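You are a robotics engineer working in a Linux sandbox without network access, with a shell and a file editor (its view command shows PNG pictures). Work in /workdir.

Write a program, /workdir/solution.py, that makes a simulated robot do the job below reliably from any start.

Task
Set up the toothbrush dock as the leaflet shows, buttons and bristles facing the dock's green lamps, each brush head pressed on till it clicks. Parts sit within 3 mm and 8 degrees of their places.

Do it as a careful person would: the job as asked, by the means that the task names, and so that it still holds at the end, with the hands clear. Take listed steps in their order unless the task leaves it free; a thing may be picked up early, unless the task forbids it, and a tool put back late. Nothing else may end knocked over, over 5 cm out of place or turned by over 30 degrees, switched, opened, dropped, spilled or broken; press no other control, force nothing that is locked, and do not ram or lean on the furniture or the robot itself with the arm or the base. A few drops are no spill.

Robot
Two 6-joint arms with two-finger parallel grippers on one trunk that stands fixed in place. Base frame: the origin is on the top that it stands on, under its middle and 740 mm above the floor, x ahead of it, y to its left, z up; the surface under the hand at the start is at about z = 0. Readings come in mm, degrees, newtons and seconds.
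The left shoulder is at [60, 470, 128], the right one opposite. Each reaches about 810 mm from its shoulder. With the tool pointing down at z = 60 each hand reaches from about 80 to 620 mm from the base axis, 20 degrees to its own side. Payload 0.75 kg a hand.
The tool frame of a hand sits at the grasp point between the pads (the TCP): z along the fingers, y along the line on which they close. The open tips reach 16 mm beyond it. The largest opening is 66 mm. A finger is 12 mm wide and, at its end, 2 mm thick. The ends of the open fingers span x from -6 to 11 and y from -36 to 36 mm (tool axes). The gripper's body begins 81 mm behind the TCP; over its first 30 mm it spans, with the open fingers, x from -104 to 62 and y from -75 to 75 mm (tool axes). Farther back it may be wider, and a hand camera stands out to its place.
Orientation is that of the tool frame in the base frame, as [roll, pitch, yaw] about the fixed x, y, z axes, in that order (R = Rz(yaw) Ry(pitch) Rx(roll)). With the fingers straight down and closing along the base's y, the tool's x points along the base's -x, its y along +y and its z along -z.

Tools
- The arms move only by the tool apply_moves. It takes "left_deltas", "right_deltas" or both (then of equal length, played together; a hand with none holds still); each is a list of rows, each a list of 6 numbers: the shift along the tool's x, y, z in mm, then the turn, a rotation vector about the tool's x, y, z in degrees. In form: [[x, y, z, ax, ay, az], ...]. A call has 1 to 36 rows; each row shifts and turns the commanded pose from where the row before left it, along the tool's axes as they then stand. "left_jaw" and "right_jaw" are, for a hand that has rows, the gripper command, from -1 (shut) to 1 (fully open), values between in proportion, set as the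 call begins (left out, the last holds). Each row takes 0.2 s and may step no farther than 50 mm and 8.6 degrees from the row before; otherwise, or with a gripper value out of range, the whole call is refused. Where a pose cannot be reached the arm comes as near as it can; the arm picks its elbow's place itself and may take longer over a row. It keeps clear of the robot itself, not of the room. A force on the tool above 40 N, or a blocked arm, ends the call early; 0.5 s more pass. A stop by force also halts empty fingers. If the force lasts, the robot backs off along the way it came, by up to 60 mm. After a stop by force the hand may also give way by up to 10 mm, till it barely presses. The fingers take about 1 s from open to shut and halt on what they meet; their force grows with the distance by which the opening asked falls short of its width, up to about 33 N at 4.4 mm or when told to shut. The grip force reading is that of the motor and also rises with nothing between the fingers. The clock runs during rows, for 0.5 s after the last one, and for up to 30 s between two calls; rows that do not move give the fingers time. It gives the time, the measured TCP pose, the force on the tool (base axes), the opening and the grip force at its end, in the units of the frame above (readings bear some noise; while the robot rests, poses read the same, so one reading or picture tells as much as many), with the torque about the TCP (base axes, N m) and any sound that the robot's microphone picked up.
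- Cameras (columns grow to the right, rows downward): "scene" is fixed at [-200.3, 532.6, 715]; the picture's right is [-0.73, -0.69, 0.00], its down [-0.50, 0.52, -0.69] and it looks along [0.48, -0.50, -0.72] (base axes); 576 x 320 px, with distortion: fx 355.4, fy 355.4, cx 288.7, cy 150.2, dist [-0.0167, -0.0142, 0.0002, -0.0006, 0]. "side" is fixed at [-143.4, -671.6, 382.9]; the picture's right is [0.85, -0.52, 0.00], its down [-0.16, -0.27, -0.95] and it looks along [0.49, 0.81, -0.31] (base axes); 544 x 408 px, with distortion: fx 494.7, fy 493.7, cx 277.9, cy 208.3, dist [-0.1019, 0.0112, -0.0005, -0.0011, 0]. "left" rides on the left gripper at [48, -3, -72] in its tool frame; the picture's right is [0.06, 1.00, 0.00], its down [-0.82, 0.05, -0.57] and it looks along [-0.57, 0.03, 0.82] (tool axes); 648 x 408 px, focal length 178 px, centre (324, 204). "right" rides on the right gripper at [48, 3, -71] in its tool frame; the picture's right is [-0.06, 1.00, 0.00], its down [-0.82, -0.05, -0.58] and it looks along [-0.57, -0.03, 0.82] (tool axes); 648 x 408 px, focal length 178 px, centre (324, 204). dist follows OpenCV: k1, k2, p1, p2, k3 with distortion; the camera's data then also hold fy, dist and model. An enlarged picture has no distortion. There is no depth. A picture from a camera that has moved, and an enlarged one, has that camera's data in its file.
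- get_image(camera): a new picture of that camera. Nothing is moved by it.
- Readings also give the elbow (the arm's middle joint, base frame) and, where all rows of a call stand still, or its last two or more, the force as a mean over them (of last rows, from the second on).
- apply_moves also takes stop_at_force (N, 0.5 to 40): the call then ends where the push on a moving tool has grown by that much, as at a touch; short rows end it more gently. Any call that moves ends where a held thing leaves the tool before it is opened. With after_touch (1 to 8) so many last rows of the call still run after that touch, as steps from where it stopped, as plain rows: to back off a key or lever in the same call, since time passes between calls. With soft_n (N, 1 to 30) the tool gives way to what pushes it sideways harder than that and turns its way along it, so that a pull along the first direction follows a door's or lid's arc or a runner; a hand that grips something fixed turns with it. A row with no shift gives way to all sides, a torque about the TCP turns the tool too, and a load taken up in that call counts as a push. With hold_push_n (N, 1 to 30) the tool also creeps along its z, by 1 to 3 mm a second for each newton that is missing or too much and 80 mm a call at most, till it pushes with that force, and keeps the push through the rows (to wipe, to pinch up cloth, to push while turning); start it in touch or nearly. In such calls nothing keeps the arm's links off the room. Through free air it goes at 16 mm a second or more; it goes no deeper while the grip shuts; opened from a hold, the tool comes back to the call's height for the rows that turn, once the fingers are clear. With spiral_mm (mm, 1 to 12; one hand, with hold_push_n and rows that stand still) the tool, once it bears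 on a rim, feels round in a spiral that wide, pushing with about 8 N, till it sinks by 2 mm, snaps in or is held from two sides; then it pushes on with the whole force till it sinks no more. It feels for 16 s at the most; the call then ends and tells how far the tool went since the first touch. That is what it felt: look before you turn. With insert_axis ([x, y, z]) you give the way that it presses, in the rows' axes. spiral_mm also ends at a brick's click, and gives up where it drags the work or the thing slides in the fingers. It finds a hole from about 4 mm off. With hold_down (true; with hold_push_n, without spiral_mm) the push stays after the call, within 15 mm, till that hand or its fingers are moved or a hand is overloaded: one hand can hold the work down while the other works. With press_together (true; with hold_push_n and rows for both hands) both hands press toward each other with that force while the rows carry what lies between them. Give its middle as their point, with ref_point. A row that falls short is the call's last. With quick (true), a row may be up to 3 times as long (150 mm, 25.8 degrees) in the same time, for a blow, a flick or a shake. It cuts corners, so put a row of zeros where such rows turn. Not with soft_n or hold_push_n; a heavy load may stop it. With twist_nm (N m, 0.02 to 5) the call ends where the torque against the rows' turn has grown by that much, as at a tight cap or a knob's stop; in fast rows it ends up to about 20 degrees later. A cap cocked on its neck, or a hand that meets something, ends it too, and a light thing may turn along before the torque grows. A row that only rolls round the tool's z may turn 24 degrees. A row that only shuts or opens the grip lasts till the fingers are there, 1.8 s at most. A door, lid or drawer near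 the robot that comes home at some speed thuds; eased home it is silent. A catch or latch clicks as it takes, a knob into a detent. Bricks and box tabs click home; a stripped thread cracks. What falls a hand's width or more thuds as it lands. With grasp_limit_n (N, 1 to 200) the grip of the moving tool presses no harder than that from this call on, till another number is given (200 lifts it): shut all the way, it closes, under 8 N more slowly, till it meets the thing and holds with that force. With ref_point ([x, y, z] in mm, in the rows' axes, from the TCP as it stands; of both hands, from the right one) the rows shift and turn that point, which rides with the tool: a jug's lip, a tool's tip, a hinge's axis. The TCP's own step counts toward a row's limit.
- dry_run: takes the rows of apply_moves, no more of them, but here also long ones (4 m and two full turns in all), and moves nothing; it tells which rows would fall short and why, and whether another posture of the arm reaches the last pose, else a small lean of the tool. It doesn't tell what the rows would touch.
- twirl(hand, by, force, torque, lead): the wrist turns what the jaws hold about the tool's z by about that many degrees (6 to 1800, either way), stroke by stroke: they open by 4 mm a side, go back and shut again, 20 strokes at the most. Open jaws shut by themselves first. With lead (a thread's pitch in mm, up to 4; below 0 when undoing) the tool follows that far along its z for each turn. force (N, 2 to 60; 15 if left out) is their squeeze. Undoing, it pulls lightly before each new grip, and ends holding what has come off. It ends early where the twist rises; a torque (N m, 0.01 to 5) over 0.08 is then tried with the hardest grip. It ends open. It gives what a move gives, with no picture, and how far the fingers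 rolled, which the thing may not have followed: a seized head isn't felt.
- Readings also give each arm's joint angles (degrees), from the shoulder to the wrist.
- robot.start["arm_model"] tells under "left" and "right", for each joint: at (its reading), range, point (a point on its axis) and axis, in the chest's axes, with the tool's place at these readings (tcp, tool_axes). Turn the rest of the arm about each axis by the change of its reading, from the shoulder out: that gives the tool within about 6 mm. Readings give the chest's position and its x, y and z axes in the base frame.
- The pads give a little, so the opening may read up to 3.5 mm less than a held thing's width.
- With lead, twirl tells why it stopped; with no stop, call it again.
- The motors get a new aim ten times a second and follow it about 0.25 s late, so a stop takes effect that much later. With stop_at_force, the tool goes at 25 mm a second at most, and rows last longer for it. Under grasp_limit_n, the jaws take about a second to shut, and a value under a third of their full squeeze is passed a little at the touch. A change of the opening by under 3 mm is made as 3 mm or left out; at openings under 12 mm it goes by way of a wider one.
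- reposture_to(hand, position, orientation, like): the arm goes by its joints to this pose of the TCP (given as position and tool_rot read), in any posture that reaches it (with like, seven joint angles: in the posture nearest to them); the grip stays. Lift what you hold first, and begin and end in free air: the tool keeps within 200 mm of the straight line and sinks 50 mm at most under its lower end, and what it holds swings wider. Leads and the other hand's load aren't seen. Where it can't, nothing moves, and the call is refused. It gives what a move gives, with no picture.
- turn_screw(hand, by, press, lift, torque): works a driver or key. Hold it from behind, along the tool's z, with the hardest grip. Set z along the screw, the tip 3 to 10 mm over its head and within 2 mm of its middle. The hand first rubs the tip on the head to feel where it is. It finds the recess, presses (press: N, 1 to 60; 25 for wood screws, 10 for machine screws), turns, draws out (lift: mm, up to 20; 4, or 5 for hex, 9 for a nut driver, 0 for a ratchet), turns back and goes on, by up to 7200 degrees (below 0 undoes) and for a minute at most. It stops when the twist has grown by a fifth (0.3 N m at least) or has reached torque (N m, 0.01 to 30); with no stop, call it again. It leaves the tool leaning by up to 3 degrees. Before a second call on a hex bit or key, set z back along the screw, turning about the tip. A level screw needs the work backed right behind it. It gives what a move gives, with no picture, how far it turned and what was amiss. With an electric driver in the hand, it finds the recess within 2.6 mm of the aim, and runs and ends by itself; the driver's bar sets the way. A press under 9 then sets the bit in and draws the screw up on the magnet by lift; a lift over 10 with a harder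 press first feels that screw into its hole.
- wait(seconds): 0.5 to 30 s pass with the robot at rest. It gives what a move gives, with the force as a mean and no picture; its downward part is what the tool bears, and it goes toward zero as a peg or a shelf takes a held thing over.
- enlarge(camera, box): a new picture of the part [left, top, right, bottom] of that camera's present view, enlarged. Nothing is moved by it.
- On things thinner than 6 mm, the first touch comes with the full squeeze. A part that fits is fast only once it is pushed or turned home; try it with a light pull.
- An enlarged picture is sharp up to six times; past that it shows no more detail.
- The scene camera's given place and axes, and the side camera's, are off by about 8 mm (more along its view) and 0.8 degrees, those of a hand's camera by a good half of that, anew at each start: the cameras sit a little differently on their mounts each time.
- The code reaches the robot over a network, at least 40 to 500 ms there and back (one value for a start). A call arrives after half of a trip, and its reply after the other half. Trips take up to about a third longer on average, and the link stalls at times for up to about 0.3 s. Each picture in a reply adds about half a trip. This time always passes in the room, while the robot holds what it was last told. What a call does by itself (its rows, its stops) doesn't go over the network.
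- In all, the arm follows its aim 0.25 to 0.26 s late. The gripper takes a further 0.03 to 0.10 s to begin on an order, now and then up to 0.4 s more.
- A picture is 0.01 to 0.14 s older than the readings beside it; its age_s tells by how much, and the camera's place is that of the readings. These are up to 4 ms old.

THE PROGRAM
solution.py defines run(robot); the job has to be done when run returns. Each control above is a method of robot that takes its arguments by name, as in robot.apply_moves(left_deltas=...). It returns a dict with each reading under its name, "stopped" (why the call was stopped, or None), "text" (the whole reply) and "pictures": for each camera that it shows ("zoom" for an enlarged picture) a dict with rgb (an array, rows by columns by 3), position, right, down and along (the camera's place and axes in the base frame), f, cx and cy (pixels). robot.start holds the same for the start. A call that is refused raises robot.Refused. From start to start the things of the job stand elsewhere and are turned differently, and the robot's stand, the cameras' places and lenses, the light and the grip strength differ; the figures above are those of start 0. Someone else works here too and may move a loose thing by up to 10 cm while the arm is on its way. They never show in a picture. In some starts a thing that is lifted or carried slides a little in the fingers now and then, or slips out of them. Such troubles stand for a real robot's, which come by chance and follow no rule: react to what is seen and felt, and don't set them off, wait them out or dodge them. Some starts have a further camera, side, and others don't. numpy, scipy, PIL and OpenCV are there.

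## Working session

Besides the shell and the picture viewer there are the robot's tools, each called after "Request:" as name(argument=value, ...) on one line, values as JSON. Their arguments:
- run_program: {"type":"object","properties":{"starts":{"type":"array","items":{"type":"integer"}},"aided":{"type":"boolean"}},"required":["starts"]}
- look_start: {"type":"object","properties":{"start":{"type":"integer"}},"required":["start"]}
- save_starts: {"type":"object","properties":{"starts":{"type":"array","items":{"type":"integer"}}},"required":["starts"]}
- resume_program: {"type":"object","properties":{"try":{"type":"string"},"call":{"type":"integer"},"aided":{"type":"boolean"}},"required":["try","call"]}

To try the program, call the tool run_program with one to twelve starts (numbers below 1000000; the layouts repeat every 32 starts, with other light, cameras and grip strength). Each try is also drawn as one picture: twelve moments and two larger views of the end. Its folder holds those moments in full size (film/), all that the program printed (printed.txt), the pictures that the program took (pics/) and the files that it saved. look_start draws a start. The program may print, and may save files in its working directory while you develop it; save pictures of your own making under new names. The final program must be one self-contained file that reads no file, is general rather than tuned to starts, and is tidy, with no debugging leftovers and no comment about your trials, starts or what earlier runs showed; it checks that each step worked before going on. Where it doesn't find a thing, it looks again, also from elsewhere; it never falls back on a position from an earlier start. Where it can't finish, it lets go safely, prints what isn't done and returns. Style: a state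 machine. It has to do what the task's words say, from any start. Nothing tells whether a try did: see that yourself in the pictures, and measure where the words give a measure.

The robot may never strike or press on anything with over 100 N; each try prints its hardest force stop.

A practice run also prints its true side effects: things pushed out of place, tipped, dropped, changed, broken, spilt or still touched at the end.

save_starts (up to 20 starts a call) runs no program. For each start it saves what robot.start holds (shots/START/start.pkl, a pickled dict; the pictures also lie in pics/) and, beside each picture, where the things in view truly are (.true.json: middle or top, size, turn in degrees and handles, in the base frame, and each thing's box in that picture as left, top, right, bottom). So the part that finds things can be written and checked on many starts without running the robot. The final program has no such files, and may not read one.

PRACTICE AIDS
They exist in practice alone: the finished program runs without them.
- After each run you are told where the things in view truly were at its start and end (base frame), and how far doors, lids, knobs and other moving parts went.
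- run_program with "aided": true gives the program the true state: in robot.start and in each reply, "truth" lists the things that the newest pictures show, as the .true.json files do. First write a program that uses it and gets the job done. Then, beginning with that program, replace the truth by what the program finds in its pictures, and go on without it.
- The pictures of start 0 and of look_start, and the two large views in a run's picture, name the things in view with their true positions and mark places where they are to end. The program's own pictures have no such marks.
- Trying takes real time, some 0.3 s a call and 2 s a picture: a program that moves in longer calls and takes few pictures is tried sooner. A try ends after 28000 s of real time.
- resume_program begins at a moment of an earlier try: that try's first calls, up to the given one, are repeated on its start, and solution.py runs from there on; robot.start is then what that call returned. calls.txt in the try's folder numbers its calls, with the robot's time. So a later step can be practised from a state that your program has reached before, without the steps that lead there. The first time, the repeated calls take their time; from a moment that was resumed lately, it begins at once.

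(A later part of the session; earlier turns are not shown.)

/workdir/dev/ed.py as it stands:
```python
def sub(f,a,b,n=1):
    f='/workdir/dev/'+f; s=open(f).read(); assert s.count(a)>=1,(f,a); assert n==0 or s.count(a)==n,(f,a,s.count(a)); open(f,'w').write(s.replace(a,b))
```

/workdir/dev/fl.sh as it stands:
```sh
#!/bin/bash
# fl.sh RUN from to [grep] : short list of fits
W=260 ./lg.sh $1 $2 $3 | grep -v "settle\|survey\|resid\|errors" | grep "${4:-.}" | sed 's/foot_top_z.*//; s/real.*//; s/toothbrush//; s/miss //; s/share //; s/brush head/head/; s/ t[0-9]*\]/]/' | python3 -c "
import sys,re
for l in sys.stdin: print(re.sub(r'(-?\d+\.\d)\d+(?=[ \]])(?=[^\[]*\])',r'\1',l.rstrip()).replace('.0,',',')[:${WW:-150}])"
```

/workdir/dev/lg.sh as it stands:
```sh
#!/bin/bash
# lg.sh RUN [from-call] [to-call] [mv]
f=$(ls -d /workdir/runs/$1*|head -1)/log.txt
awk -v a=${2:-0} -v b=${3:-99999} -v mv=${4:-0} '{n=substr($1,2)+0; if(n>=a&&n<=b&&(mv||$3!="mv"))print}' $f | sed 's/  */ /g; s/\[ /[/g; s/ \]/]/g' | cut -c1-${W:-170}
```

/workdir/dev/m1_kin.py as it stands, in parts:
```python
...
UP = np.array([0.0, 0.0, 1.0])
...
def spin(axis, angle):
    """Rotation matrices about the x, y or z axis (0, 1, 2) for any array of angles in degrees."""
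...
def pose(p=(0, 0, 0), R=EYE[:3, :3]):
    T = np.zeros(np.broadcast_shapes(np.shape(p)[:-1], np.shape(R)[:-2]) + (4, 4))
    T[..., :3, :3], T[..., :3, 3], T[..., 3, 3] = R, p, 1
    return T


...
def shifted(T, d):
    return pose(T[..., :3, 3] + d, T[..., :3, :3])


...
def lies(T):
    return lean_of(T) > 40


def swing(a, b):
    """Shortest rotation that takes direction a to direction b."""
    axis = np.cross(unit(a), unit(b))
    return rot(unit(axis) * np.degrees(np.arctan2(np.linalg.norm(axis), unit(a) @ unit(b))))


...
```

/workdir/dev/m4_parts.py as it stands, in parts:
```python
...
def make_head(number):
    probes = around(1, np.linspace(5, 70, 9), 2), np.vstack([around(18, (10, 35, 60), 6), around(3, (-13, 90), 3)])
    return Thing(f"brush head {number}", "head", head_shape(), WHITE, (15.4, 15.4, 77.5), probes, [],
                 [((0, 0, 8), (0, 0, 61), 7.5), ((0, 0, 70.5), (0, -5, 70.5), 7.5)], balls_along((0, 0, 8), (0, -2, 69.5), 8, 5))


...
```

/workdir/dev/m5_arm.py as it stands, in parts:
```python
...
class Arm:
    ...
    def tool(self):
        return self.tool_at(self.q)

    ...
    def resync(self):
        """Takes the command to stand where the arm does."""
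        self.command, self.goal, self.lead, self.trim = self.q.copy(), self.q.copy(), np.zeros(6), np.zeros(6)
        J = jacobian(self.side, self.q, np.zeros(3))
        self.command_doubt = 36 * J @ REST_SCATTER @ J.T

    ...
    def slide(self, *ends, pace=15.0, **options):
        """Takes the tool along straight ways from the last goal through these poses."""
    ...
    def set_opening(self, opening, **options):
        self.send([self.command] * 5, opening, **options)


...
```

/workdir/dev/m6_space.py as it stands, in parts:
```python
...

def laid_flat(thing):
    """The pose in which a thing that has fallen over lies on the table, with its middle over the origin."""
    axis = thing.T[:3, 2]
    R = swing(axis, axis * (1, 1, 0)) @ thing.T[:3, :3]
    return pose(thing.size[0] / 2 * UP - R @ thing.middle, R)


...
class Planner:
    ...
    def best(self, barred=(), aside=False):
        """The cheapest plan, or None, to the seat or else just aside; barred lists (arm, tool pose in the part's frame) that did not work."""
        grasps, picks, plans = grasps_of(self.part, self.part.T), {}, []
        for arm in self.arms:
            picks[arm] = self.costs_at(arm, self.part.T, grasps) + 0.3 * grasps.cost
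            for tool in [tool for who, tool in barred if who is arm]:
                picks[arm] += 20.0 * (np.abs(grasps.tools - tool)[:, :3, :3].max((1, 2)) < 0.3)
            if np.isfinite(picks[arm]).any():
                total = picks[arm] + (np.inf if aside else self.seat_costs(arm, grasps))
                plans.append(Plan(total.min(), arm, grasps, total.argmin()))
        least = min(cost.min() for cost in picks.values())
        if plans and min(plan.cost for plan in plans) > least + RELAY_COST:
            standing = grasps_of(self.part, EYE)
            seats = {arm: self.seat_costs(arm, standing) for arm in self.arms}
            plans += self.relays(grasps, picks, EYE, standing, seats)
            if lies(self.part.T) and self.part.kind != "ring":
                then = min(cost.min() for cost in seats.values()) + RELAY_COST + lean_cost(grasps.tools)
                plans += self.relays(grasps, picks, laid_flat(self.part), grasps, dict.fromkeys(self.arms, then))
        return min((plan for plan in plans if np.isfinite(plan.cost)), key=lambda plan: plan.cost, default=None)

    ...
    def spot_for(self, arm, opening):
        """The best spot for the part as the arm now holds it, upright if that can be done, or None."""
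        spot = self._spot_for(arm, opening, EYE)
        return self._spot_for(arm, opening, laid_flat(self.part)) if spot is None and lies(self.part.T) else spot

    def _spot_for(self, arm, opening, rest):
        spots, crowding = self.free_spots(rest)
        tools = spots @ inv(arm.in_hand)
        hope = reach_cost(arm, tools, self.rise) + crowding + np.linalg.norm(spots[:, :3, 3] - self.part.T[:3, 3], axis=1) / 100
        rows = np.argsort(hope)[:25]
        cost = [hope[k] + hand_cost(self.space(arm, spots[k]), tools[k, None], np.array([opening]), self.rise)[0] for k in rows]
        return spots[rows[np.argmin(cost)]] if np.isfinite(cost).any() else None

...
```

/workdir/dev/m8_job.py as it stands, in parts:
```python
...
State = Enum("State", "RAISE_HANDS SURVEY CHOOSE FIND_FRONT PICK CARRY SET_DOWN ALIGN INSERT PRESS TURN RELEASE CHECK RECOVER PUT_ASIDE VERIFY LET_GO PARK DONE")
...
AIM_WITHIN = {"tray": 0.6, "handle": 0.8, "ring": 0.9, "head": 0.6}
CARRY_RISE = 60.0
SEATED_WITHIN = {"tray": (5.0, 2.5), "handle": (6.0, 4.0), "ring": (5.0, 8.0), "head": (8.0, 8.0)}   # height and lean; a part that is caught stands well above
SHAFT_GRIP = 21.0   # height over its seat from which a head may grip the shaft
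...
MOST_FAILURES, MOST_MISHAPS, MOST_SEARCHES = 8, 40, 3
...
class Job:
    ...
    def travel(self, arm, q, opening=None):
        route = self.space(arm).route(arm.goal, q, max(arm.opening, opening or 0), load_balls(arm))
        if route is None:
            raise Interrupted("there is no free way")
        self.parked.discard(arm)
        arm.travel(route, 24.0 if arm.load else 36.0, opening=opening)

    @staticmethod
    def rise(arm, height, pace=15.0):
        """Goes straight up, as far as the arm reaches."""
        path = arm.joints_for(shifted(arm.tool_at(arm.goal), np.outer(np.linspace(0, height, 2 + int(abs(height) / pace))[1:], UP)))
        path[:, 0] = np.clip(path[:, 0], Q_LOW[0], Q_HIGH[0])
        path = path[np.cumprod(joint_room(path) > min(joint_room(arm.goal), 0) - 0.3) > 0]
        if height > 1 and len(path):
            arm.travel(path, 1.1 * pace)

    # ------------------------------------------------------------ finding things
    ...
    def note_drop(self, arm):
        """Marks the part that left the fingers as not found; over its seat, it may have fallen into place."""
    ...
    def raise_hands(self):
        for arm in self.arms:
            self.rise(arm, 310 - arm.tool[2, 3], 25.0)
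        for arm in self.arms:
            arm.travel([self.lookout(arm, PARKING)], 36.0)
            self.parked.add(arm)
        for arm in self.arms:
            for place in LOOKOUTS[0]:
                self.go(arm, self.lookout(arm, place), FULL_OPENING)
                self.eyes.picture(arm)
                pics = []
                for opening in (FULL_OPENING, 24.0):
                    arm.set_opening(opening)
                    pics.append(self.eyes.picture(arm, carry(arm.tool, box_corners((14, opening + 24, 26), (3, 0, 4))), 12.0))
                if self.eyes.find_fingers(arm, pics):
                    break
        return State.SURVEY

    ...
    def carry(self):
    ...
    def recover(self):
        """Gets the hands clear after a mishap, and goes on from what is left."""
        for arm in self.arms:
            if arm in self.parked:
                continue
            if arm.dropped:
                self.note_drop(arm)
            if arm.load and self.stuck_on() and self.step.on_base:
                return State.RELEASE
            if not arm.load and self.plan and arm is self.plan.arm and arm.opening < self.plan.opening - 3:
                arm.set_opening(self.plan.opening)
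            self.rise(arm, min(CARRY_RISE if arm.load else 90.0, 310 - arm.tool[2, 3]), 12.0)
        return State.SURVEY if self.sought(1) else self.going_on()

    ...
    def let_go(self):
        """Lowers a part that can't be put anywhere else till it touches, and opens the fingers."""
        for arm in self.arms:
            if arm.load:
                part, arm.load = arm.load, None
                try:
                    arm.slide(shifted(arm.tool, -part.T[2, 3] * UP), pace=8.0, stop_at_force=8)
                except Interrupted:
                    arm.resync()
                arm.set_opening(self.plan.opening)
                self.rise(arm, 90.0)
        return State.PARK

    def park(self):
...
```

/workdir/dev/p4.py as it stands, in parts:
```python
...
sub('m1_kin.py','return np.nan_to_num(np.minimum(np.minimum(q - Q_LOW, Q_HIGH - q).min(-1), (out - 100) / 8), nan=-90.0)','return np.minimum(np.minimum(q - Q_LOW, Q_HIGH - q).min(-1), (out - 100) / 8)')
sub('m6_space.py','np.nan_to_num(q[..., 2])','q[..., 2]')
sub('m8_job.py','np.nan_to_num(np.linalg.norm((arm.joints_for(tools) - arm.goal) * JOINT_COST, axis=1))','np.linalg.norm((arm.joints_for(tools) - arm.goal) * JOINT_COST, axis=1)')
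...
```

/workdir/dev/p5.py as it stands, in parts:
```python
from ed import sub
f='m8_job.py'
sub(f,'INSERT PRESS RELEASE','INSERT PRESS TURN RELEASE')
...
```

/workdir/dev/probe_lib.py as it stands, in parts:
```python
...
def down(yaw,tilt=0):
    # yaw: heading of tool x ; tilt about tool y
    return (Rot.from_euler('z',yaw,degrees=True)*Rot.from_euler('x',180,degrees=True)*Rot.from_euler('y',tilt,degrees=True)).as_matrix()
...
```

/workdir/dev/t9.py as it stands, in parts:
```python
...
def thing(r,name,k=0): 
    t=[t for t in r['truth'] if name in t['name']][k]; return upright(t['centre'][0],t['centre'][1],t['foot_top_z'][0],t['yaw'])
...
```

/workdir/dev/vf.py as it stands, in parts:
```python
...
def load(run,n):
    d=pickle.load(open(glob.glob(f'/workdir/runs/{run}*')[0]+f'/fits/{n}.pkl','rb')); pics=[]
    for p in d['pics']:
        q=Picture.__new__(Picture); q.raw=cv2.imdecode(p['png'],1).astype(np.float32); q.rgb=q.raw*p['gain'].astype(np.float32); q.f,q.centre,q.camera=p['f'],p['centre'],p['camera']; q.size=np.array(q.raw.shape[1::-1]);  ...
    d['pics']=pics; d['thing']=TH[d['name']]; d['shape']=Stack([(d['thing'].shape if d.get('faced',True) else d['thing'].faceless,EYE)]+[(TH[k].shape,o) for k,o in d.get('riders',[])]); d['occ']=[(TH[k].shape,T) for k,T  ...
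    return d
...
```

View /workdir/runs/029_start10/film.png

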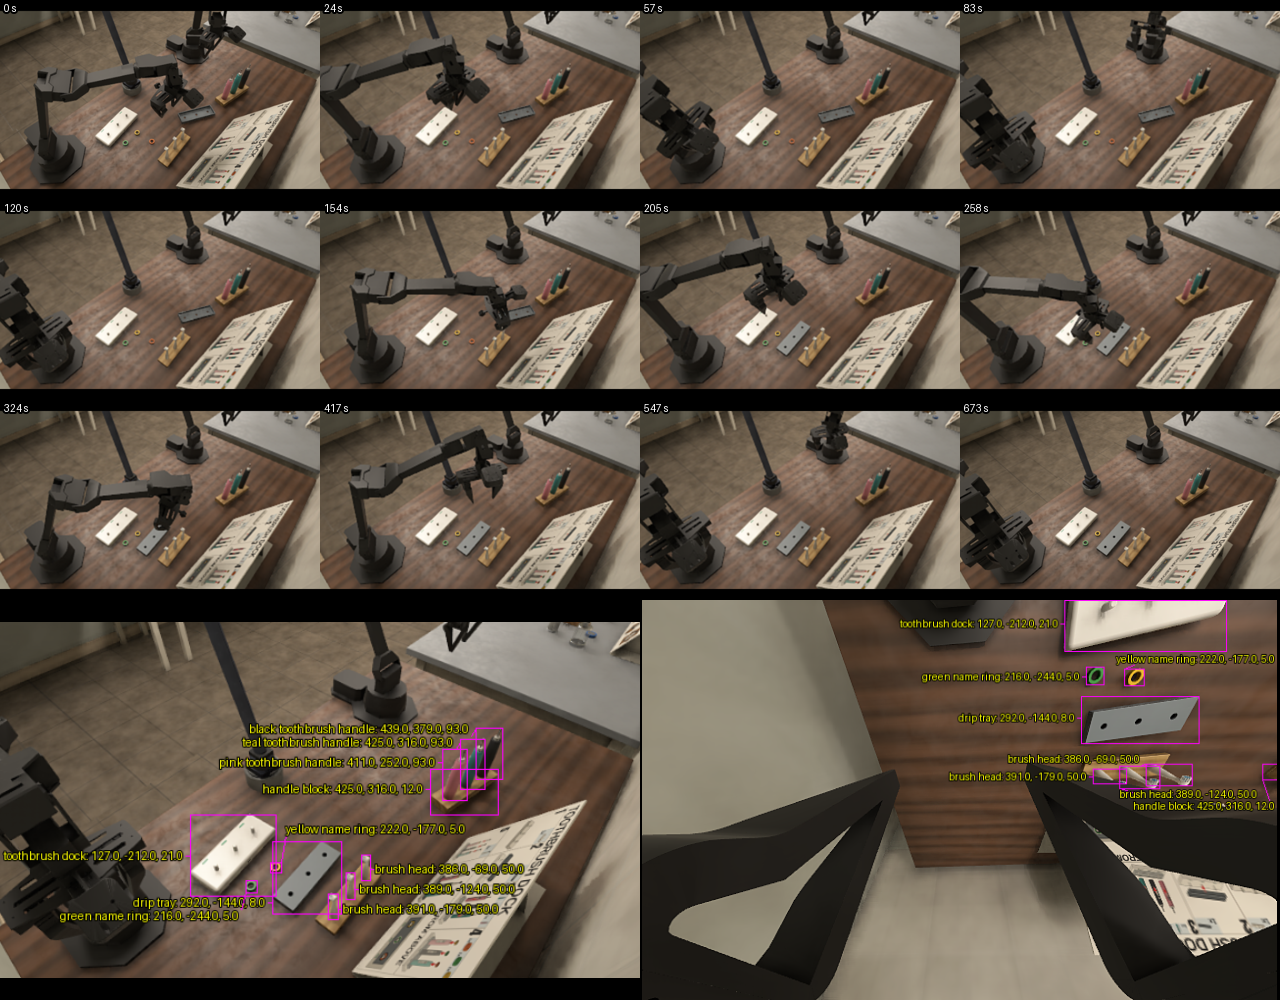

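```bash
cd /workdir/dev; W=190 ./lg.sh 029_start14 609 630 | cut -c1-190 | tail -40; WW=175 ./fl.sh 029_start11 484 570
```

```text
[610 t896] survey green ring [168.4 135.3 168.2] 57.9 0.3 off [-0.7 -0.7] 99.9
[610 t896] survey yellow ring [205.4 88.3 168.2] -102.1 0.2 off [-0.6 0.3] 93.9
[610 t896] survey orange ring [131.9 182.3 168.1] 148.0 0.2 off [-0.1 -0.7] 50.0
[610 t896] survey brush head 1 [311.9 11.1 6.4] 111.4 90.2 off [-2.5 -1.8] 175.4
[610 t896] survey brush head 2 [249.2 -95.1 14.] -86.3 0.5 off [-0.1 -1.1] -0.3
[610 t896] survey brush head 3 [252.6 -150.6 13.4] -86.0 0.4 off [-0.7 1.4] -0.0
[610 t896] errors [-0.36 2.18 -0.38 -0.33 0.12 -0. -0.01 0.4 -0.44 -1.05 -0.29 1.28 0. -0.03 0.02 0.04 0.07 -0. 0.04 0.23 0.07 0.11 -0.1 -0.03]
[610 t896] errors [0.36 -2.18 -0.5 0.16 -0.01 -0.09 -1.71 -0.16 -0.45 4.1 2.81 2.22 0. 0.01 -0.03 -0.09 0. 0. 0.12 -0.01 -0. 0.14 -0.01 0.06]
[610 t896] resid r 0 [66. -6. 94. -2. 65. 28.] [-0.61 0.73 0.8 0.64 0.15 0.04]
[610 t896] resid r 0 [67. 16. 49. -9. 114. -147.] [0.08 0.25 0.57 0.34 0.09 -0.03]
[610 t896] resid r 0 [52. 21. 51. 24. 92. 114.] [-0.07 -0.28 -0.06 -0.01 0.17 -0.07]
[610 t896] resid r 0 [69. 20. 44. -6. 112. 46.] [-0.15 0.06 0.15 0.03 0.08 -0.05]
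[610 t896] resid l 0 [-35. -4. 95. -18. 104. -65.] [0.34 0.44 -0.64 0.35 0.06 0.01]
[610 t896] resid l 0 [-51. 27. 42. -23. 111. 98.] [0.38 0.43 -0.45 0.31 -0.14 -0.05]
[610 t896] resid l 0 [-60. -21. 102. -11. 94. 91.] [-0.32 -0.02 0.01 0.17 0.02 0.]
[610 t896] resid l 0 [-70. 23. 45. 3. 118. -108.] [-0.32 -0.02 -0.24 0.21 -0.1 0.04]
[610 t896] resid r 1 [68. -19. 108. -23. 86. 56.] [0.02 -0.04 -0.43 0.32 -0.35 0.1]
[610 t896] resid l 2 [-16. 10. 75. 3. 101. 25.] [-0.14 0.05 0.79 0.17 0.03 0.]
[610 t896] STATE CHOOSE brush head 1 real 541 cpu 51
[610 t896] PLAN brush head 1 right cost 31.7 lean 10 q [69. 56. 41. -12. 88. 130.] spot None
[610 t896] STATE PICK brush head 1 real 543 cpu 54
[613 t909] fit 217 brush head 1 r share 0.97 n 108 miss 0.45 sur 1.2 f 452 moved [-2.19 -0.52 0.36 -0.27 -0.36 0.24] true [298.0, 48.0, 7.0] -64 tilt=91 foot_top_z=[-1.0, 16.0]
[615 t913] settle [-0.35 -0.73 -0.37 -0.87 -0.15 0.01] [-0.17 -0.7 1.18 0.46 -1.24 -0.05]
[616 t913] fit 218 brush head 1 r share 0.98 n 98 miss 0.45 sur 1.2 f 308 moved [-0.9 -0.07 0.7 -0.04 0.16 0.11] true [298.0, 48.0, 7.0] -64 tilt=91 foot_top_z=[-1.0, 16.0]
[616 t913] grasp off [-1.01 -0.64 1.42 0.23 -0.69 -0.02]
[617 t915] grip 14.0 14.5
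[619 t917] fit 219 brush head 1 r share 0.89 n 66 miss 0.41 sur 1.4 f 296 moved [0.01 0.46 0.84 1.35 0.33 -0.12] true [299.0, 47.0, 59.0] -137 tilt=91 foot_top_z=[50.0, 68.0]
[619 t917] fit 220 brush head 1 r share 0.95 n 71 miss 0.47 sur 1.3 f 296 moved [-0.44 0.59 1.44 1.63 0. 2.06] true [299.0, 47.0, 59.0] -137 tilt=91 foot_top_z=[50.0, 68.0]
[619 t917] STATE CARRY brush head 1 real 552 cpu 54
[620 t922] STATE ALIGN brush head 1 real 555 cpu 54
[620 t922] peek [226, 234, 142, 51, 81, 195, 118, 103, 145, 0, 15, 0, 9, 97, 56, 0, 80] 0
[621 t922] fit 221 brush head 1 r share 0.70 n 50 miss 0.42 sur 1.3 f 298 moved [0.8 -0.32 -0.37 -0.92 -1.16 0.19] true [173.0, 138.0, 261.0] 158 tilt=1 foot_top_z=[222.0, 299.0]
[621 t922] fit 222 brush head 1 r share 0.76 n 48 miss 0.50 sur 0.4 f 298 moved [0.52 -0.39 0.2 -0.21 -1.92 -49.52] true [173.0, 138.0, 261.0] 158 tilt=1 foot_top_z=[222.0, 299.0]
[621 t922] STATE CARRY brush head 1 real 556 cpu 55
[621 t922] INTERRUPTED the part can't be placed as it is held
[621 t922] STATE RECOVER brush head 1 real 556 cpu 55
[622 t925] STATE PUT_ASIDE brush head 1 real 557 cpu 55
[622 t925] STATE LET_GO brush head 1 real 557 cpu 55
[623 t931] TEXT stopped in row 14 (right hand): the force on the tool changed by as much as was asked; the commanded pose now lies on the row's line, as far along as the tool got
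[625 t934] STATE PARK brush head 1 real 565 cpu 55
[485] fit 168 orange ring l 0.87 n 52 0.32 sur 0.6 f 1071 moved [-1.0 1.1 -0.9 -0.0 -0.0 0.0] true [329, 139, 38.0] -68 tilt=36
[490] fit 169 orange ring l 0.23 n 20 0.53 sur 1.2 f 937 moved [-1.2 0.0 -0.8 -0.1 -0.0 0.1] true [333, 141, 39.0] -84 tilt=90
[490] fit 170 orange ring l 0.27 n 22 0.56 sur 1.7 f 937 moved [4.2 0.1 0.3 0.3 -0.2 -0.2] true [333, 141, 39.0] -84 tilt=90
[491] fit 171 orange ring l 0.24 n 21 0.57 sur 0.3 f 937 moved [-1.2 0.1 -0.7 -0.1 -0.0 0.2] true [333, 141, 39.0] -84 tilt=90
[491] fit 172 orange ring l 0.38 n 32 0.68 sur 2.5 f 937 moved [4.3 1.3 2.4 19.8 3.4 -26.7] true [333, 141, 39.0] -84 tilt=90
[491] LOST orange ring
[491] STATE RECOVER orange ring
[492] STATE SURVEY orange ring
[508] fit 173 orange ring l 0.36 n 14 0.62 sur 0.8 f 936 moved [7.3 2.6 5.9 0.1 0.8 0.0] true [332, 141, 39.0] -83 tilt=90
[511] fit 174 orange ring l 0.27 n 23 0.73 sur 1.1 f 756 moved [5.5 0.2 0.9 -2.1 1.0 0.0] true [332, 141, 39.0] -83 tilt=90
[511] guesses orange ring [(0.48, array([331., 144., 28., 0., 0., 0.])), (1.55, array([331., 143., 39., -59., -84., 84.]))]
[513] fit 175 orange ring l 0.15 n 16 0.33 sur 1.2 f 973 moved [-8.5 -3.9 4.9 -0.6 -0.0 -0.0] true [332, 141, 39.0] -83 tilt=90
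[516] fit 176 orange ring l 0.47 n 14 0.79 sur 1.0 f 769 moved [-14.2 -7.0 0.3 2.2 -2.8 -0.0] true [332, 141, 39.0] -83 tilt=90
[518] fit 177 orange ring l 0.90 n 26 0.55 sur 2.4 f 893 moved [-2.0 4.9 6.1 0.5 8.6 0.] true [332, 141, 39.0] -83 tilt=90
[518] STATE CHOOSE orange ring
[518] PLAN black handle left cost 4.4 lean 0 q [-66. -34. 141. 1. 69. 92.] spot None
[518] STATE PICK black handle
[521] fit 178 black handle l 0.79 n 204 0.45 sur 1.4 f 821 moved [0.7 -0.4 -1.1 -0.0 0.1 -1.7] true [142, 316, 88.0] 149 tilt=0
[521] panel black handle True 0.73 0.0 0.73 True
[525] fit 179 black handle l 0.87 n 221 0.67 sur 1.5 f 262 moved [0.0 0.3 -1.3 0.0 0.0 0.1] true [142, 316, 88.0] 149 tilt=0
[525] panel black handle True 0.75 3.0 0.75 True
[525] grasp off [-0.2 -0.8 0.1 -0.0 -0.2 0.1]
[526] grip 25.2 26.5
[528] fit 180 black handle l 0.83 n 196 0.61 sur 1.1 f 253 moved [0.2 0.9 0.2 0.3 0.0 -0.9] true [140, 319, 148.0] 149 tilt=0
[528] fit 181 black handle l 0.84 n 198 0.62 sur 0.4 f 253 moved [0.4 0.9 0.3 0.3 0. -1.5] true [140, 319, 148.0] 149 tilt=0
[528] STATE CARRY black handle
[529] STATE ALIGN black handle
[529] peek [163, 0, 151, 155, 162, 0, 162, 159, 157, 0, 63, 108, 177, 0, 151, 109, 133] 0
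[530] fit 182 black handle l 0.85 n 202 0.62 sur 0.3 f 252 moved [0.2 0. 0.1 -0.0 -0.0 -0.2] true [346, 120, 168.0] 103 tilt=1
[530] fit 183 black handle l 0.86 n 204 0.63 sur 0.1 f 252 moved [0.3 0.0 0.1 -0.0 -0.0 -0.4] true [346, 120, 168.0] 103 tilt=1
[531] fit 184 dock l 1.00 n 164 0.15 sur 0.3 f 373 moved [-0.2 0.1 -0.1 -0.1 0. 0.0] true [353, 121, 21.0] 102 tilt=0
[537] fit 185 black handle l 0.89 n 209 0.59 sur 1.5 f 252 moved [-0.1 -0.5 -0.4 -0.3 0.0 -1.7] true [348, 120, 134.0] 101 tilt=1
[537] fit 186 black handle l 0.88 n 211 0.57 sur 0.6 f 252 moved [0.1 -0.6 -0.3 -0.3 -0.0 -2.7] true [348, 120, 134.0] 101 tilt=1
[538] fit 187 dock l 1.00 n 158 0.15 sur 0.3 f 342 moved [0.2 -0.0 0.1 -0.1 0.0 -0.] true [353, 121, 21.0] 102 tilt=0
[538] align 0 [0.5 -0.7 -0.3 -0.3 -0.1 -1.5]
[543] fit 188 black handle l 0.88 n 210 0.57 sur 0.5 f 253 moved [0.1 0.0 0.0 0.0 -0.0 -0.6] true [348, 119, 132.0] 103 tilt=0
[543] fit 189 black handle l 0.88 n 211 0.59 sur 0.2 f 253 moved [0.2 0. 0.1 0.0 -0.1 -0.9] true [348, 119, 132.0] 103 tilt=0
[544] fit 190 dock l 1.00 n 144 0.14 sur 0.3 f 344 moved [0.0 0.1 -0.0 -0.1 0.0 0.] true [353, 121, 21.0] 102 tilt=0
[544] align 1 [0.4 0.7 -2.0 0.3 -0.3 -0.7]
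[544] STATE INSERT black handle
[545] lower 10.5 9.61 [0.5 -0.7 -0.6]
[546] lower 7.5 6.41 [0.7 -0.8 0.1]
[547] lower 0.5 0.97 [0.2 0.3 0.]
[548] lower -2.5 -0.06 [0.5 -1.4 10.2]
[548] STATE RELEASE black handle
[551] STATE CHECK black handle
[552] fit 191 black handle l 0.81 n 209 0.65 sur 0.5 f 735 moved [-0.0 -0.6 -0.4 0.1 0.0 0.2] true [348, 120, 116.0] 103 tilt=0
[552] panel black handle True 0.73 0.0 0.73 True
[553] fit 192 dock l 1.00 n 171 0.15 sur 0.3 f 425 moved [-0.0 -0.1 -0.0 -0.1 0. -0.] true [353, 121, 21.0] 102 tilt=0
[553] judge black handle [0.0 -0.5 -0.3 0.1 0.1 0.0] True 0.01
[553] STATE CHOOSE black handle
[553] LOST orange ring
[553] STATE RECOVER orange ring
[554] STATE SURVEY orange ring
[570] fit 193 orange ring l 0.93 n 71 0.26 sur 1.9 f 872 moved [3.9 -4.1 -1.5 -0.4 6.9 0.0] true [331, 143, 40.0] -86 tilt=90
[570] STATE CHOOSE orange ring
[570] PLAN head 1 right cost 11.5 lean 0 q [48. 20. 99. 1. 59. -23.] spot [275. -35. 0. 0. 0. 90.]
[570] STATE PICK head 1
```

```bash
cd /workdir/dev; cat > /tmp/x.py <<'E'
from ed import sub
sub('m6_space.py','''def laid_flat(thing):
    """The pose in which a thing that has fallen over lies on the table, with its middle over the origin."""
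    axis = thing.T[:3, 2]
    R = swing(axis, axis * (1, 1, 0)) @ thing.T[:3, :3]
    return pose(thing.size[0] / 2 * UP - R @ thing.middle, R)
''','''def laid_flat(thing, down):
    """The pose in which a round thing lies on the table, its middle over the origin, on the side that a direction in its frame points to."""
    R = spin(0, -90.0) @ spin(2, np.degrees(np.arctan2(down[0], down[1])))
    return pose(thing.size[0] / 2 * UP - R @ thing.middle, R)
''')
sub('m6_space.py','laid_flat(self.part), grasps, dict','laid_flat(self.part, -self.part.T[2, :3]), grasps, dict')
sub('m6_space.py','''        return self._spot_for(arm, opening, laid_flat(self.part)) if spot is None and lies(self.part.T) else spot
''','''        if spot is None and self.part.kind != "tray":
            spot = self._spot_for(arm, opening, laid_flat(self.part, arm.in_hand[2, :3]))
        return spot
''')
sub('m8_job.py','''        """Lowers a part that can't be put anywhere else till it touches, and opens the fingers."""
        for arm in self.arms:
            if arm.load:
                part, arm.load = arm.load, None
                try:
                    arm.slide(shifted(arm.tool, -part.T[2, 3] * UP), pace=8.0, stop_at_force=8)
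                except Interrupted:
                    arm.resync()
                arm.set_opening(self.plan.opening)
                self.rise(arm, 90.0)
        return State.PARK
''','''        """Lowers a part that can't be put anywhere else till it touches, and opens the fingers."""
        for arm in self.arms:
            if arm.load:
                with suppress(Interrupted):
                    arm.slide(shifted(arm.tool, -arm.load.T[2, 3] * UP), pace=8.0, stop_at_force=8)
                self.note_drop(arm)
                arm.set_opening(self.plan.opening)
                self.rise(arm, 90.0)
        return State.SURVEY if self.mishaps < MOST_MISHAPS else State.PARK
''')
E
PYTHONPATH=. python3 /tmp/x.py; cat > t42.py <<'E'
from m6_space import *
h=make_head(1)
for d in ([0,1,0],[1,0,0.3],[-0.5,-0.7,0.2]):
    T=laid_flat(h,np.array(d,float)); print((T[:3,:3]@d).round(2), T[:3,2].round(2), carry(T,h.middle).round(1))
E
python3 t42.py; python3 build.py
```

```text
[ 0.  0. -1.] [0. 1. 0.] [0.  0.  7.7]
[ 0.   0.3 -1. ] [0. 1. 0.] [0.  0.  7.7]
[ 0.    0.2  -0.86] [0. 1. 0.] [0.  0.  7.7]
2440 lines
```

```bash
cd /workdir/dev; cat > /tmp/x.py <<'E'
from ed import sub
sub('m8_job.py','''    def rise(arm, height, pace=15.0):
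        """Goes straight up, as far as the arm reaches."""
''','''    def rise(arm, height, pace=15.0, **options):
        """Goes straight up or down, as far as the arm reaches."""
''')
sub('m8_job.py','''        if height > 1 and len(path):
            arm.travel(path, 1.1 * pace)
''','''        if abs(height) > 1 and len(path):
            arm.travel(path, 1.1 * pace, **options)
''')
sub('m8_job.py','self.rise(arm, 310 - arm.tool[2, 3], 25.0)','self.rise(arm, max(CLEAR_HEIGHT - arm.tool[2, 3], 0), 25.0)')
sub('m8_job.py','self.rise(arm, min(CARRY_RISE if arm.load else 90.0, 310 - arm.tool[2, 3]), 12.0)','self.rise(arm, np.clip(CLEAR_HEIGHT - arm.tool[2, 3], 0, CARRY_RISE if arm.load else 90.0), 12.0)')
sub('m8_job.py','arm.slide(shifted(arm.tool, -arm.load.T[2, 3] * UP), pace=8.0, stop_at_force=8)','self.rise(arm, -arm.load.T[2, 3], 8.0, stop_at_force=8)')
sub('m8_job.py','CARRY_RISE = 60.0\n','CARRY_RISE, CLEAR_HEIGHT = 60.0, 310.0\n')
E
PYTHONPATH=. python3 /tmp/x.py; python3 build.py
```

```text
2440 lines
```

Request:
run_program(starts=[10,11,12,14,15,16,18,19], aided=true)

```text
start 10: the program ran to its end; ended at 842 s after 570 calls; force stops 0; side effects: none; picture: runs/030_start10/film.png
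truly, at the start (base frame, mm): toothbrush dock middle [127.0, -212.0, 21.0], turned -83.0 degrees; drip tray middle [358.0, 85.0, 8.0], turned -121.0 degrees; pink toothbrush handle middle [411.0, 252.0, 93.0], turned -88.0 degrees; yellow name ring middle [217.0, -175.0, 5.0], turned -28.0 degrees; black toothbrush handle middle [439.0, 379.0, 93.0], turned -124.0 degrees; green name ring middle [216.0, -244.0, 5.0], turned -14.0 degrees; teal toothbrush handle middle [425.0, 316.0, 93.0], turned -94.0 degrees; orange name ring middle [296.0, -163.0, 5.0], turned 91.0 degrees; brush head middle [386.0, -69.0, 50.0], turned -87.0 degrees; brush head middle [389.0, -124.0, 50.0], turned -87.0 degrees; brush head middle [391.0, -179.0, 50.0], turned -87.0 degrees; peg board middle [391.0, -123.0, 14.0], turned -87.0 degrees; leaflet middle [593.0, -34.0, 133.0], turned -93.0 degrees; handle block middle [425.0, 316.0, 12.0], turned -102.0 degrees
truly, at the end (base frame, mm): toothbrush dock middle [127.0, -212.0, 21.0], turned -83.0 degrees; drip tray middle [133.0, -212.0, 32.0], turned -83.0 degrees; pink toothbrush handle middle [124.0, -152.0, 116.0], turned -82.0 degrees; yellow name ring middle [124.0, -152.0, 173.0], turned -95.0 degrees; black toothbrush handle middle [132.0, -211.0, 116.0], turned -82.0 degrees; green name ring middle [132.0, -210.0, 173.0], turned -45.0 degrees; teal toothbrush handle middle [140.0, -270.0, 116.0], turned -83.0 degrees; orange name ring middle [141.0, -271.0, 173.0], turned 97.0 degrees; brush head middle [139.0, -270.0, 216.0], turned -83.0 degrees; brush head middle [122.0, -152.0, 215.0], turned -82.0 degrees; brush head middle [130.0, -211.0, 215.0], turned -82.0 degrees; handle block middle [421.0, 317.0, 12.0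], turned -103.0 degrees
The dock is set up.

start 11: the program ran to its end; ended at 794 s after 523 calls; force stops 0; side effects: none; picture: runs/030_start11/film.png
truly, at the start (base frame, mm): toothbrush dock middle [354.0, 120.0, 21.0], turned 102.0 degrees; drip tray middle [226.0, 398.0, 8.0], turned -158.0 degrees; pink toothbrush handle middle [421.0, 346.0, 93.0], turned -91.0 degrees; yellow name ring middle [242.0, 46.0, 5.0], turned -36.0 degrees; black toothbrush handle middle [453.0, 472.0, 93.0], turned -127.0 degrees; green name ring middle [407.0, -262.0, 5.0], turned -85.0 degrees; teal toothbrush handle middle [437.0, 409.0, 93.0], turned -97.0 degrees; orange name ring middle [230.0, -96.0, 5.0], turned 0.0 degrees; brush head middle [373.0, -51.0, 50.0], turned -107.0 degrees; brush head middle [356.0, -104.0, 50.0], turned -107.0 degrees; brush head middle [340.0, -156.0, 50.0], turned -107.0 degrees; peg board middle [358.0, -104.0, 14.0], turned -107.0 degrees; handle block middle [437.0, 409.0, 12.0], turned -105.0 degrees; leaflet middle [592.0, 57.0, 133.0], turned -82.0 degrees
truly, at the end (base frame, mm): toothbrush dock middle [354.0, 120.0, 21.0], turned 102.0 degrees; drip tray middle [350.0, 119.0, 32.0], turned -78.0 degrees; pink toothbrush handle middle [361.0, 60.0, 116.0], turned 101.0 degrees; yellow name ring middle [361.0, 60.0, 173.0], turned 88.0 degrees; black toothbrush handle middle [349.0, 119.0, 116.0], turned 104.0 degrees; green name ring middle [349.0, 119.0, 173.0], turned -72.0 degrees; teal toothbrush handle middle [336.0, 178.0, 116.0], turned 103.0 degrees; orange name ring middle [337.0, 178.0, 173.0], turned -78.0 degrees; brush head middle [338.0, 178.0, 215.0], turned 103.0 degrees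; brush head middle [363.0, 61.0, 215.0], turned 101.0 degrees; brush head middle [351.0, 120.0, 216.0], turned 103.0 degrees; handle block middle [431.0, 410.0, 12.0], turned -105.0 degrees
The dock is set up.

start 12: the program ran to its end; ended at 785 s after 531 calls; force stops 0; side effects: none; picture: runs/030_start12/film.png
truly, at the start (base frame, mm): toothbrush dock middle [139.0, -116.0, 21.0], turned -95.0 degrees; drip tray middle [74.0, 175.0, 8.0], turned 169.0 degrees; pink toothbrush handle middle [375.0, 89.0, 93.0], turned -68.0 degrees; yellow name ring middle [412.0, -16.0, 5.0], turned -175.0 degrees; black toothbrush handle middle [357.0, 218.0, 93.0], turned -104.0 degrees; green name ring middle [279.0, 89.0, 5.0], turned 65.0 degrees; teal toothbrush handle middle [366.0, 153.0, 93.0], turned -74.0 degrees; orange name ring middle [136.0, -275.0, 5.0], turned -174.0 degrees; brush head middle [242.0, -109.0, 50.0], turned -95.0 degrees; brush head middle [237.0, -164.0, 50.0], turned -95.0 degrees; brush head middle [231.0, -218.0, 50.0], turned -95.0 degrees; handle block middle [366.0, 153.0, 12.0], turned -82.0 degrees; peg board middle [239.0, -164.0, 14.0], turned -95.0 degrees; leaflet middle [547.0, 44.0, 133.0], turned -91.0 degrees
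truly, at the end (base frame, mm): toothbrush dock middle [139.0, -116.0, 21.0], turned -95.0 degrees; drip tray middle [145.0, -116.0, 32.0], turned 85.0 degrees; pink toothbrush handle middle [149.0, -56.0, 116.0], turned -93.0 degrees; yellow name ring middle [149.0, -57.0, 173.0], turned -34.0 degrees; black toothbrush handle middle [144.0, -116.0, 116.0], turned -95.0 degrees; green name ring middle [144.0, -115.0, 173.0], turned 159.0 degrees; teal toothbrush handle middle [139.0, -176.0, 116.0], turned -94.0 degrees; orange name ring middle [139.0, -176.0, 173.0], turned -178.0 degrees; brush head middle [137.0, -176.0, 215.0], turned -94.0 degrees; brush head middle [147.0, -56.0, 215.0], turned -93.0 degrees; brush head middle [143.0, -116.0, 215.0], turned -95.0 degrees; peg board middle [234.0, -171.0, 14.0], turned -96.0 degrees; handle block middle [365.0, 155.0, 12.0], turned -83.0 degrees
The dock is set up.

start 14: the program ran to its end; ended at 670 s after 460 calls; force stops 0; side effects: none; picture: runs/030_start14/film.png
truly, at the start (base frame, mm): toothbrush dock middle [173.0, 139.0, 21.0], turned 128.0 degrees; drip tray middle [226.0, 358.0, 8.0], turned -68.0 degrees; pink toothbrush handle middle [360.0, 290.0, 93.0], turned -100.0 degrees; yellow name ring middle [415.0, 125.0, 5.0], turned 113.0 degrees; black toothbrush handle middle [413.0, 409.0, 93.0], turned -136.0 degrees; green name ring middle [365.0, 50.0, 5.0], turned -96.0 degrees; teal toothbrush handle middle [386.0, 350.0, 93.0], turned -106.0 degrees; orange name ring middle [360.0, 2.0, 5.0], turned -59.0 degrees; brush head middle [249.0, -94.0, 50.0], turned -86.0 degrees; brush head middle [253.0, -149.0, 50.0], turned -86.0 degrees; brush head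 middle [257.0, -204.0, 50.0], turned -86.0 degrees; handle block middle [386.0, 350.0, 12.0], turned -114.0 degrees; peg board middle [255.0, -149.0, 14.0], turned -86.0 degrees; leaflet middle [590.0, 138.0, 133.0], turned -85.0 degrees
truly, at the end (base frame, mm): toothbrush dock middle [173.0, 139.0, 21.0], turned 128.0 degrees; drip tray middle [169.0, 135.0, 32.0], turned 128.0 degrees; pink toothbrush handle middle [206.0, 88.0, 116.0], turned 128.0 degrees; yellow name ring middle [206.0, 88.0, 173.0], turned 110.0 degrees; black toothbrush handle middle [169.0, 136.0, 116.0], turned 128.0 degrees; green name ring middle [168.0, 135.0, 173.0], turned -30.0 degrees; teal toothbrush handle middle [132.0, 183.0, 116.0], turned 128.0 degrees; orange name ring middle [132.0, 183.0, 173.0], turned -60.0 degrees; brush head middle [208.0, 90.0, 215.0], turned 127.0 degrees; brush head middle [133.0, 184.0, 215.0], turned 127.0 degrees; brush head middle [170.0, 137.0, 215.0], turned 128.0 degrees; handle block middle [383.0, 351.0, 12.0], turned -114.0 degrees; peg board middle [252.0, -160.0, 14.0], turned -86.0 degrees
The dock is set up.

start 15: the program ran to its end; ended at 1153 s after 695 calls; force stops 1, the hardest at 40 N; side effects: none; picture: runs/030_start15/film.png
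truly, at the start (base frame, mm): toothbrush dock middle [186.0, 90.0, 21.0], turned 13.0 degrees; drip tray middle [397.0, 287.0, 8.0], turned 82.0 degrees; pink toothbrush handle middle [486.0, 104.0, 93.0], turned -86.0 degrees; yellow name ring middle [181.0, -218.0, 5.0], turned -108.0 degrees; black toothbrush handle middle [508.0, 232.0, 93.0], turned -122.0 degrees; green name ring middle [403.0, -230.0, 5.0], turned 80.0 degrees; teal toothbrush handle middle [497.0, 168.0, 93.0], turned -92.0 degrees; orange name ring middle [425.0, -6.0, 5.0], turned -107.0 degrees; brush head middle [287.0, -119.0, 50.0], turned -83.0 degrees; brush head middle [294.0, -174.0, 50.0], turned -83.0 degrees; brush head middle [301.0, -228.0, 50.0], turned -83.0 degrees; peg board middle [296.0, -174.0, 14.0], turned -83.0 degrees; handle block middle [497.0, 168.0, 12.0], turned -100.0 degrees; leaflet middle [672.0, -70.0, 133.0], turned -88.0 degrees
truly, at the end (base frame, mm): toothbrush dock middle [186.0, 91.0, 21.0], turned 14.0 degrees; drip tray middle [184.0, 96.0, 32.0], turned -166.0 degrees; pink toothbrush handle middle [127.0, 82.0, 116.0], turned 13.0 degrees; yellow name ring middle [127.0, 82.0, 173.0], turned -93.0 degrees; black toothbrush handle middle [51.0, 349.0, 14.0], turned -84.0 degrees; green name ring middle [403.0, -230.0, 5.0], turned 80.0 degrees; teal toothbrush handle middle [243.0, 111.0, 116.0], turned 14.0 degrees; orange name ring middle [243.0, 111.0, 173.0], turned -3.0 degrees; brush head middle [127.0, 80.0, 215.0], turned 13.0 degrees; brush head middle [244.0, 108.0, 215.0], turned 14.0 degrees; brush head middle [298.0, -233.0, 50.0], turned -82.0 degrees; peg board middle [292.0, -178.0, 14.0], turned -82.0 degrees
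Not in place: black handle, green ring, brush head 1

start 16: the program ran to its end; ended at 1480 s after 956 calls; force stops 0; side effects: none; picture: runs/030_start16/film.png
truly, at the start (base frame, mm): toothbrush dock middle [505.0, 56.0, 21.0], turned 90.0 degrees; drip tray middle [190.0, -148.0, 8.0], turned -19.0 degrees; pink toothbrush handle middle [329.0, 103.0, 93.0], turned -104.0 degrees; yellow name ring middle [304.0, -311.0, 5.0], turned 120.0 degrees; black toothbrush handle middle [391.0, 218.0, 93.0], turned -140.0 degrees; green name ring middle [337.0, -51.0, 5.0], turned 133.0 degrees; teal toothbrush handle middle [360.0, 160.0, 93.0], turned -110.0 degrees; orange name ring middle [206.0, -405.0, 5.0], turned 128.0 degrees; brush head middle [480.0, -181.0, 50.0], turned -70.0 degrees; brush head middle [499.0, -233.0, 50.0], turned -70.0 degrees; brush head middle [517.0, -285.0, 50.0], turned -70.0 degrees; handle block middle [360.0, 160.0, 12.0], turned -118.0 degrees; peg board middle [501.0, -232.0, 14.0], turned -70.0 degrees; leaflet middle [671.0, -139.0, 133.0], turned -91.0 degrees
truly, at the end (base frame, mm): toothbrush dock middle [501.0, 55.0, 21.0], turned 91.0 degrees; drip tray middle [497.0, 54.0, 32.0], turned -89.0 degrees; pink toothbrush handle middle [497.0, -4.0, 116.0], turned 90.0 degrees; yellow name ring middle [374.0, -107.0, 5.0], turned 38.0 degrees; black toothbrush handle middle [496.0, 55.0, 116.0], turned 89.0 degrees; green name ring middle [497.0, 55.0, 173.0], turned -155.0 degrees; teal toothbrush handle middle [495.0, 115.0, 116.0], turned 83.0 degrees; orange name ring middle [495.0, 116.0, 173.0], turned -154.0 degrees; brush head middle [498.0, 55.0, 215.0], turned 90.0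 degrees; brush head middle [496.0, -235.0, 50.0], turned -71.0 degrees; brush head middle [497.0, 116.0, 215.0], turned 98.0 degrees; handle block middle [358.0, 162.0, 12.0], turned -118.0 degrees
Not in place: yellow ring, brush head 2

start 18: the program ran to its end; ended at 1007 s after 649 calls; force stops 0; side effects: none; picture: runs/030_start18/film.png
truly, at the start (base frame, mm): toothbrush dock middle [222.0, 119.0, 21.0], turned -89.0 degrees; drip tray middle [15.0, 205.0, 8.0], turned -32.0 degrees; pink toothbrush handle middle [367.0, 209.0, 93.0], turned -70.0 degrees; yellow name ring middle [60.0, -53.0, 5.0], turned 87.0 degrees; black toothbrush handle middle [353.0, 339.0, 93.0], turned -106.0 degrees; green name ring middle [275.0, -120.0, 5.0], turned 55.0 degrees; teal toothbrush handle middle [360.0, 274.0, 93.0], turned -76.0 degrees; orange name ring middle [341.0, 102.0, 5.0], turned 132.0 degrees; brush head middle [171.0, -134.0, 50.0], turned -82.0 degrees; brush head middle [178.0, -188.0, 50.0], turned -82.0 degrees; brush head middle [186.0, -243.0, 50.0], turned -82.0 degrees; handle block middle [360.0, 274.0, 12.0], turned -84.0 degrees; leaflet middle [537.0, 17.0, 133.0], turned -91.0 degrees; peg board middle [180.0, -188.0, 14.0], turned -82.0 degrees
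truly, at the end (base frame, mm): toothbrush dock middle [222.0, 119.0, 21.0], turned -89.0 degrees; drip tray middle [227.0, 119.0, 32.0], turned 91.0 degrees; pink toothbrush handle middle [226.0, 179.0, 116.0], turned -89.0 degrees; yellow name ring middle [226.0, 179.0, 173.0], turned 76.0 degrees; black toothbrush handle middle [227.0, 120.0, 116.0], turned -90.0 degrees; green name ring middle [227.0, 120.0, 173.0], turned -16.0 degrees; teal toothbrush handle middle [229.0, 59.0, 116.0], turned -89.0 degrees; orange name ring middle [229.0, 59.0, 173.0], turned 122.0 degrees; brush head middle [227.0, 59.0, 215.0], turned -87.0 degrees; brush head middle [224.0, 179.0, 215.0], turned -89.0 degrees; brush head middle [225.0, 120.0, 215.0], turned -90.0 degrees; handle block middle [355.0, 277.0, 12.0], turned -84.0 degrees; peg board middle [177.0, -198.0, 14.0], turned -83.0 degrees
The dock is set up.

start 19: the program ran to its end; ended at 1035 s after 573 calls; force stops 0; side effects: none; picture: runs/030_start19/film.png
truly, at the start (base frame, mm): toothbrush dock middle [227.0, 47.0, 21.0], turned 29.0 degrees; drip tray middle [200.0, 257.0, 8.0], turned 102.0 degrees; pink toothbrush handle middle [464.0, 85.0, 93.0], turned -76.0 degrees; yellow name ring middle [453.0, -149.0, 5.0], turned 100.0 degrees; black toothbrush handle middle [464.0, 215.0, 93.0], turned -112.0 degrees; green name ring middle [299.0, -277.0, 5.0], turned -163.0 degrees; teal toothbrush handle middle [464.0, 150.0, 93.0], turned -82.0 degrees; orange name ring middle [413.0, 6.0, 5.0], turned -112.0 degrees; brush head middle [509.0, -215.0, 50.0], turned -96.0 degrees; brush head middle [503.0, -269.0, 50.0], turned -96.0 degrees; brush head middle [497.0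, -324.0, 50.0], turned -96.0 degrees; peg board middle [505.0, -270.0, 14.0], turned -96.0 degrees; handle block middle [464.0, 150.0, 12.0], turned -90.0 degrees; leaflet middle [676.0, -20.0, 133.0], turned -89.0 degrees
truly, at the end (base frame, mm): toothbrush dock middle [227.0, 47.0, 21.0], turned 29.0 degrees; drip tray middle [225.0, 50.0, 32.0], turned 29.0 degrees; pink toothbrush handle middle [173.0, 23.0, 116.0], turned 28.0 degrees; yellow name ring middle [173.0, 23.0, 173.0], turned -161.0 degrees; black toothbrush handle middle [225.0, 52.0, 116.0], turned 30.0 degrees; green name ring middle [225.0, 52.0, 173.0], turned 147.0 degrees; teal toothbrush handle middle [278.0, 80.0, 116.0], turned 28.0 degrees; orange name ring middle [278.0, 80.0, 173.0], turned -136.0 degrees; brush head middle [279.0, 79.0, 215.0], turned 31.0 degrees; brush head middle [226.0, 50.0, 215.0], turned 29.0 degrees; brush head middle [174.0, 21.0, 215.0], turned 29.0 degrees; peg board middle [497.0, -276.0, 14.0], turned -96.0 degrees
The dock is set up.
```

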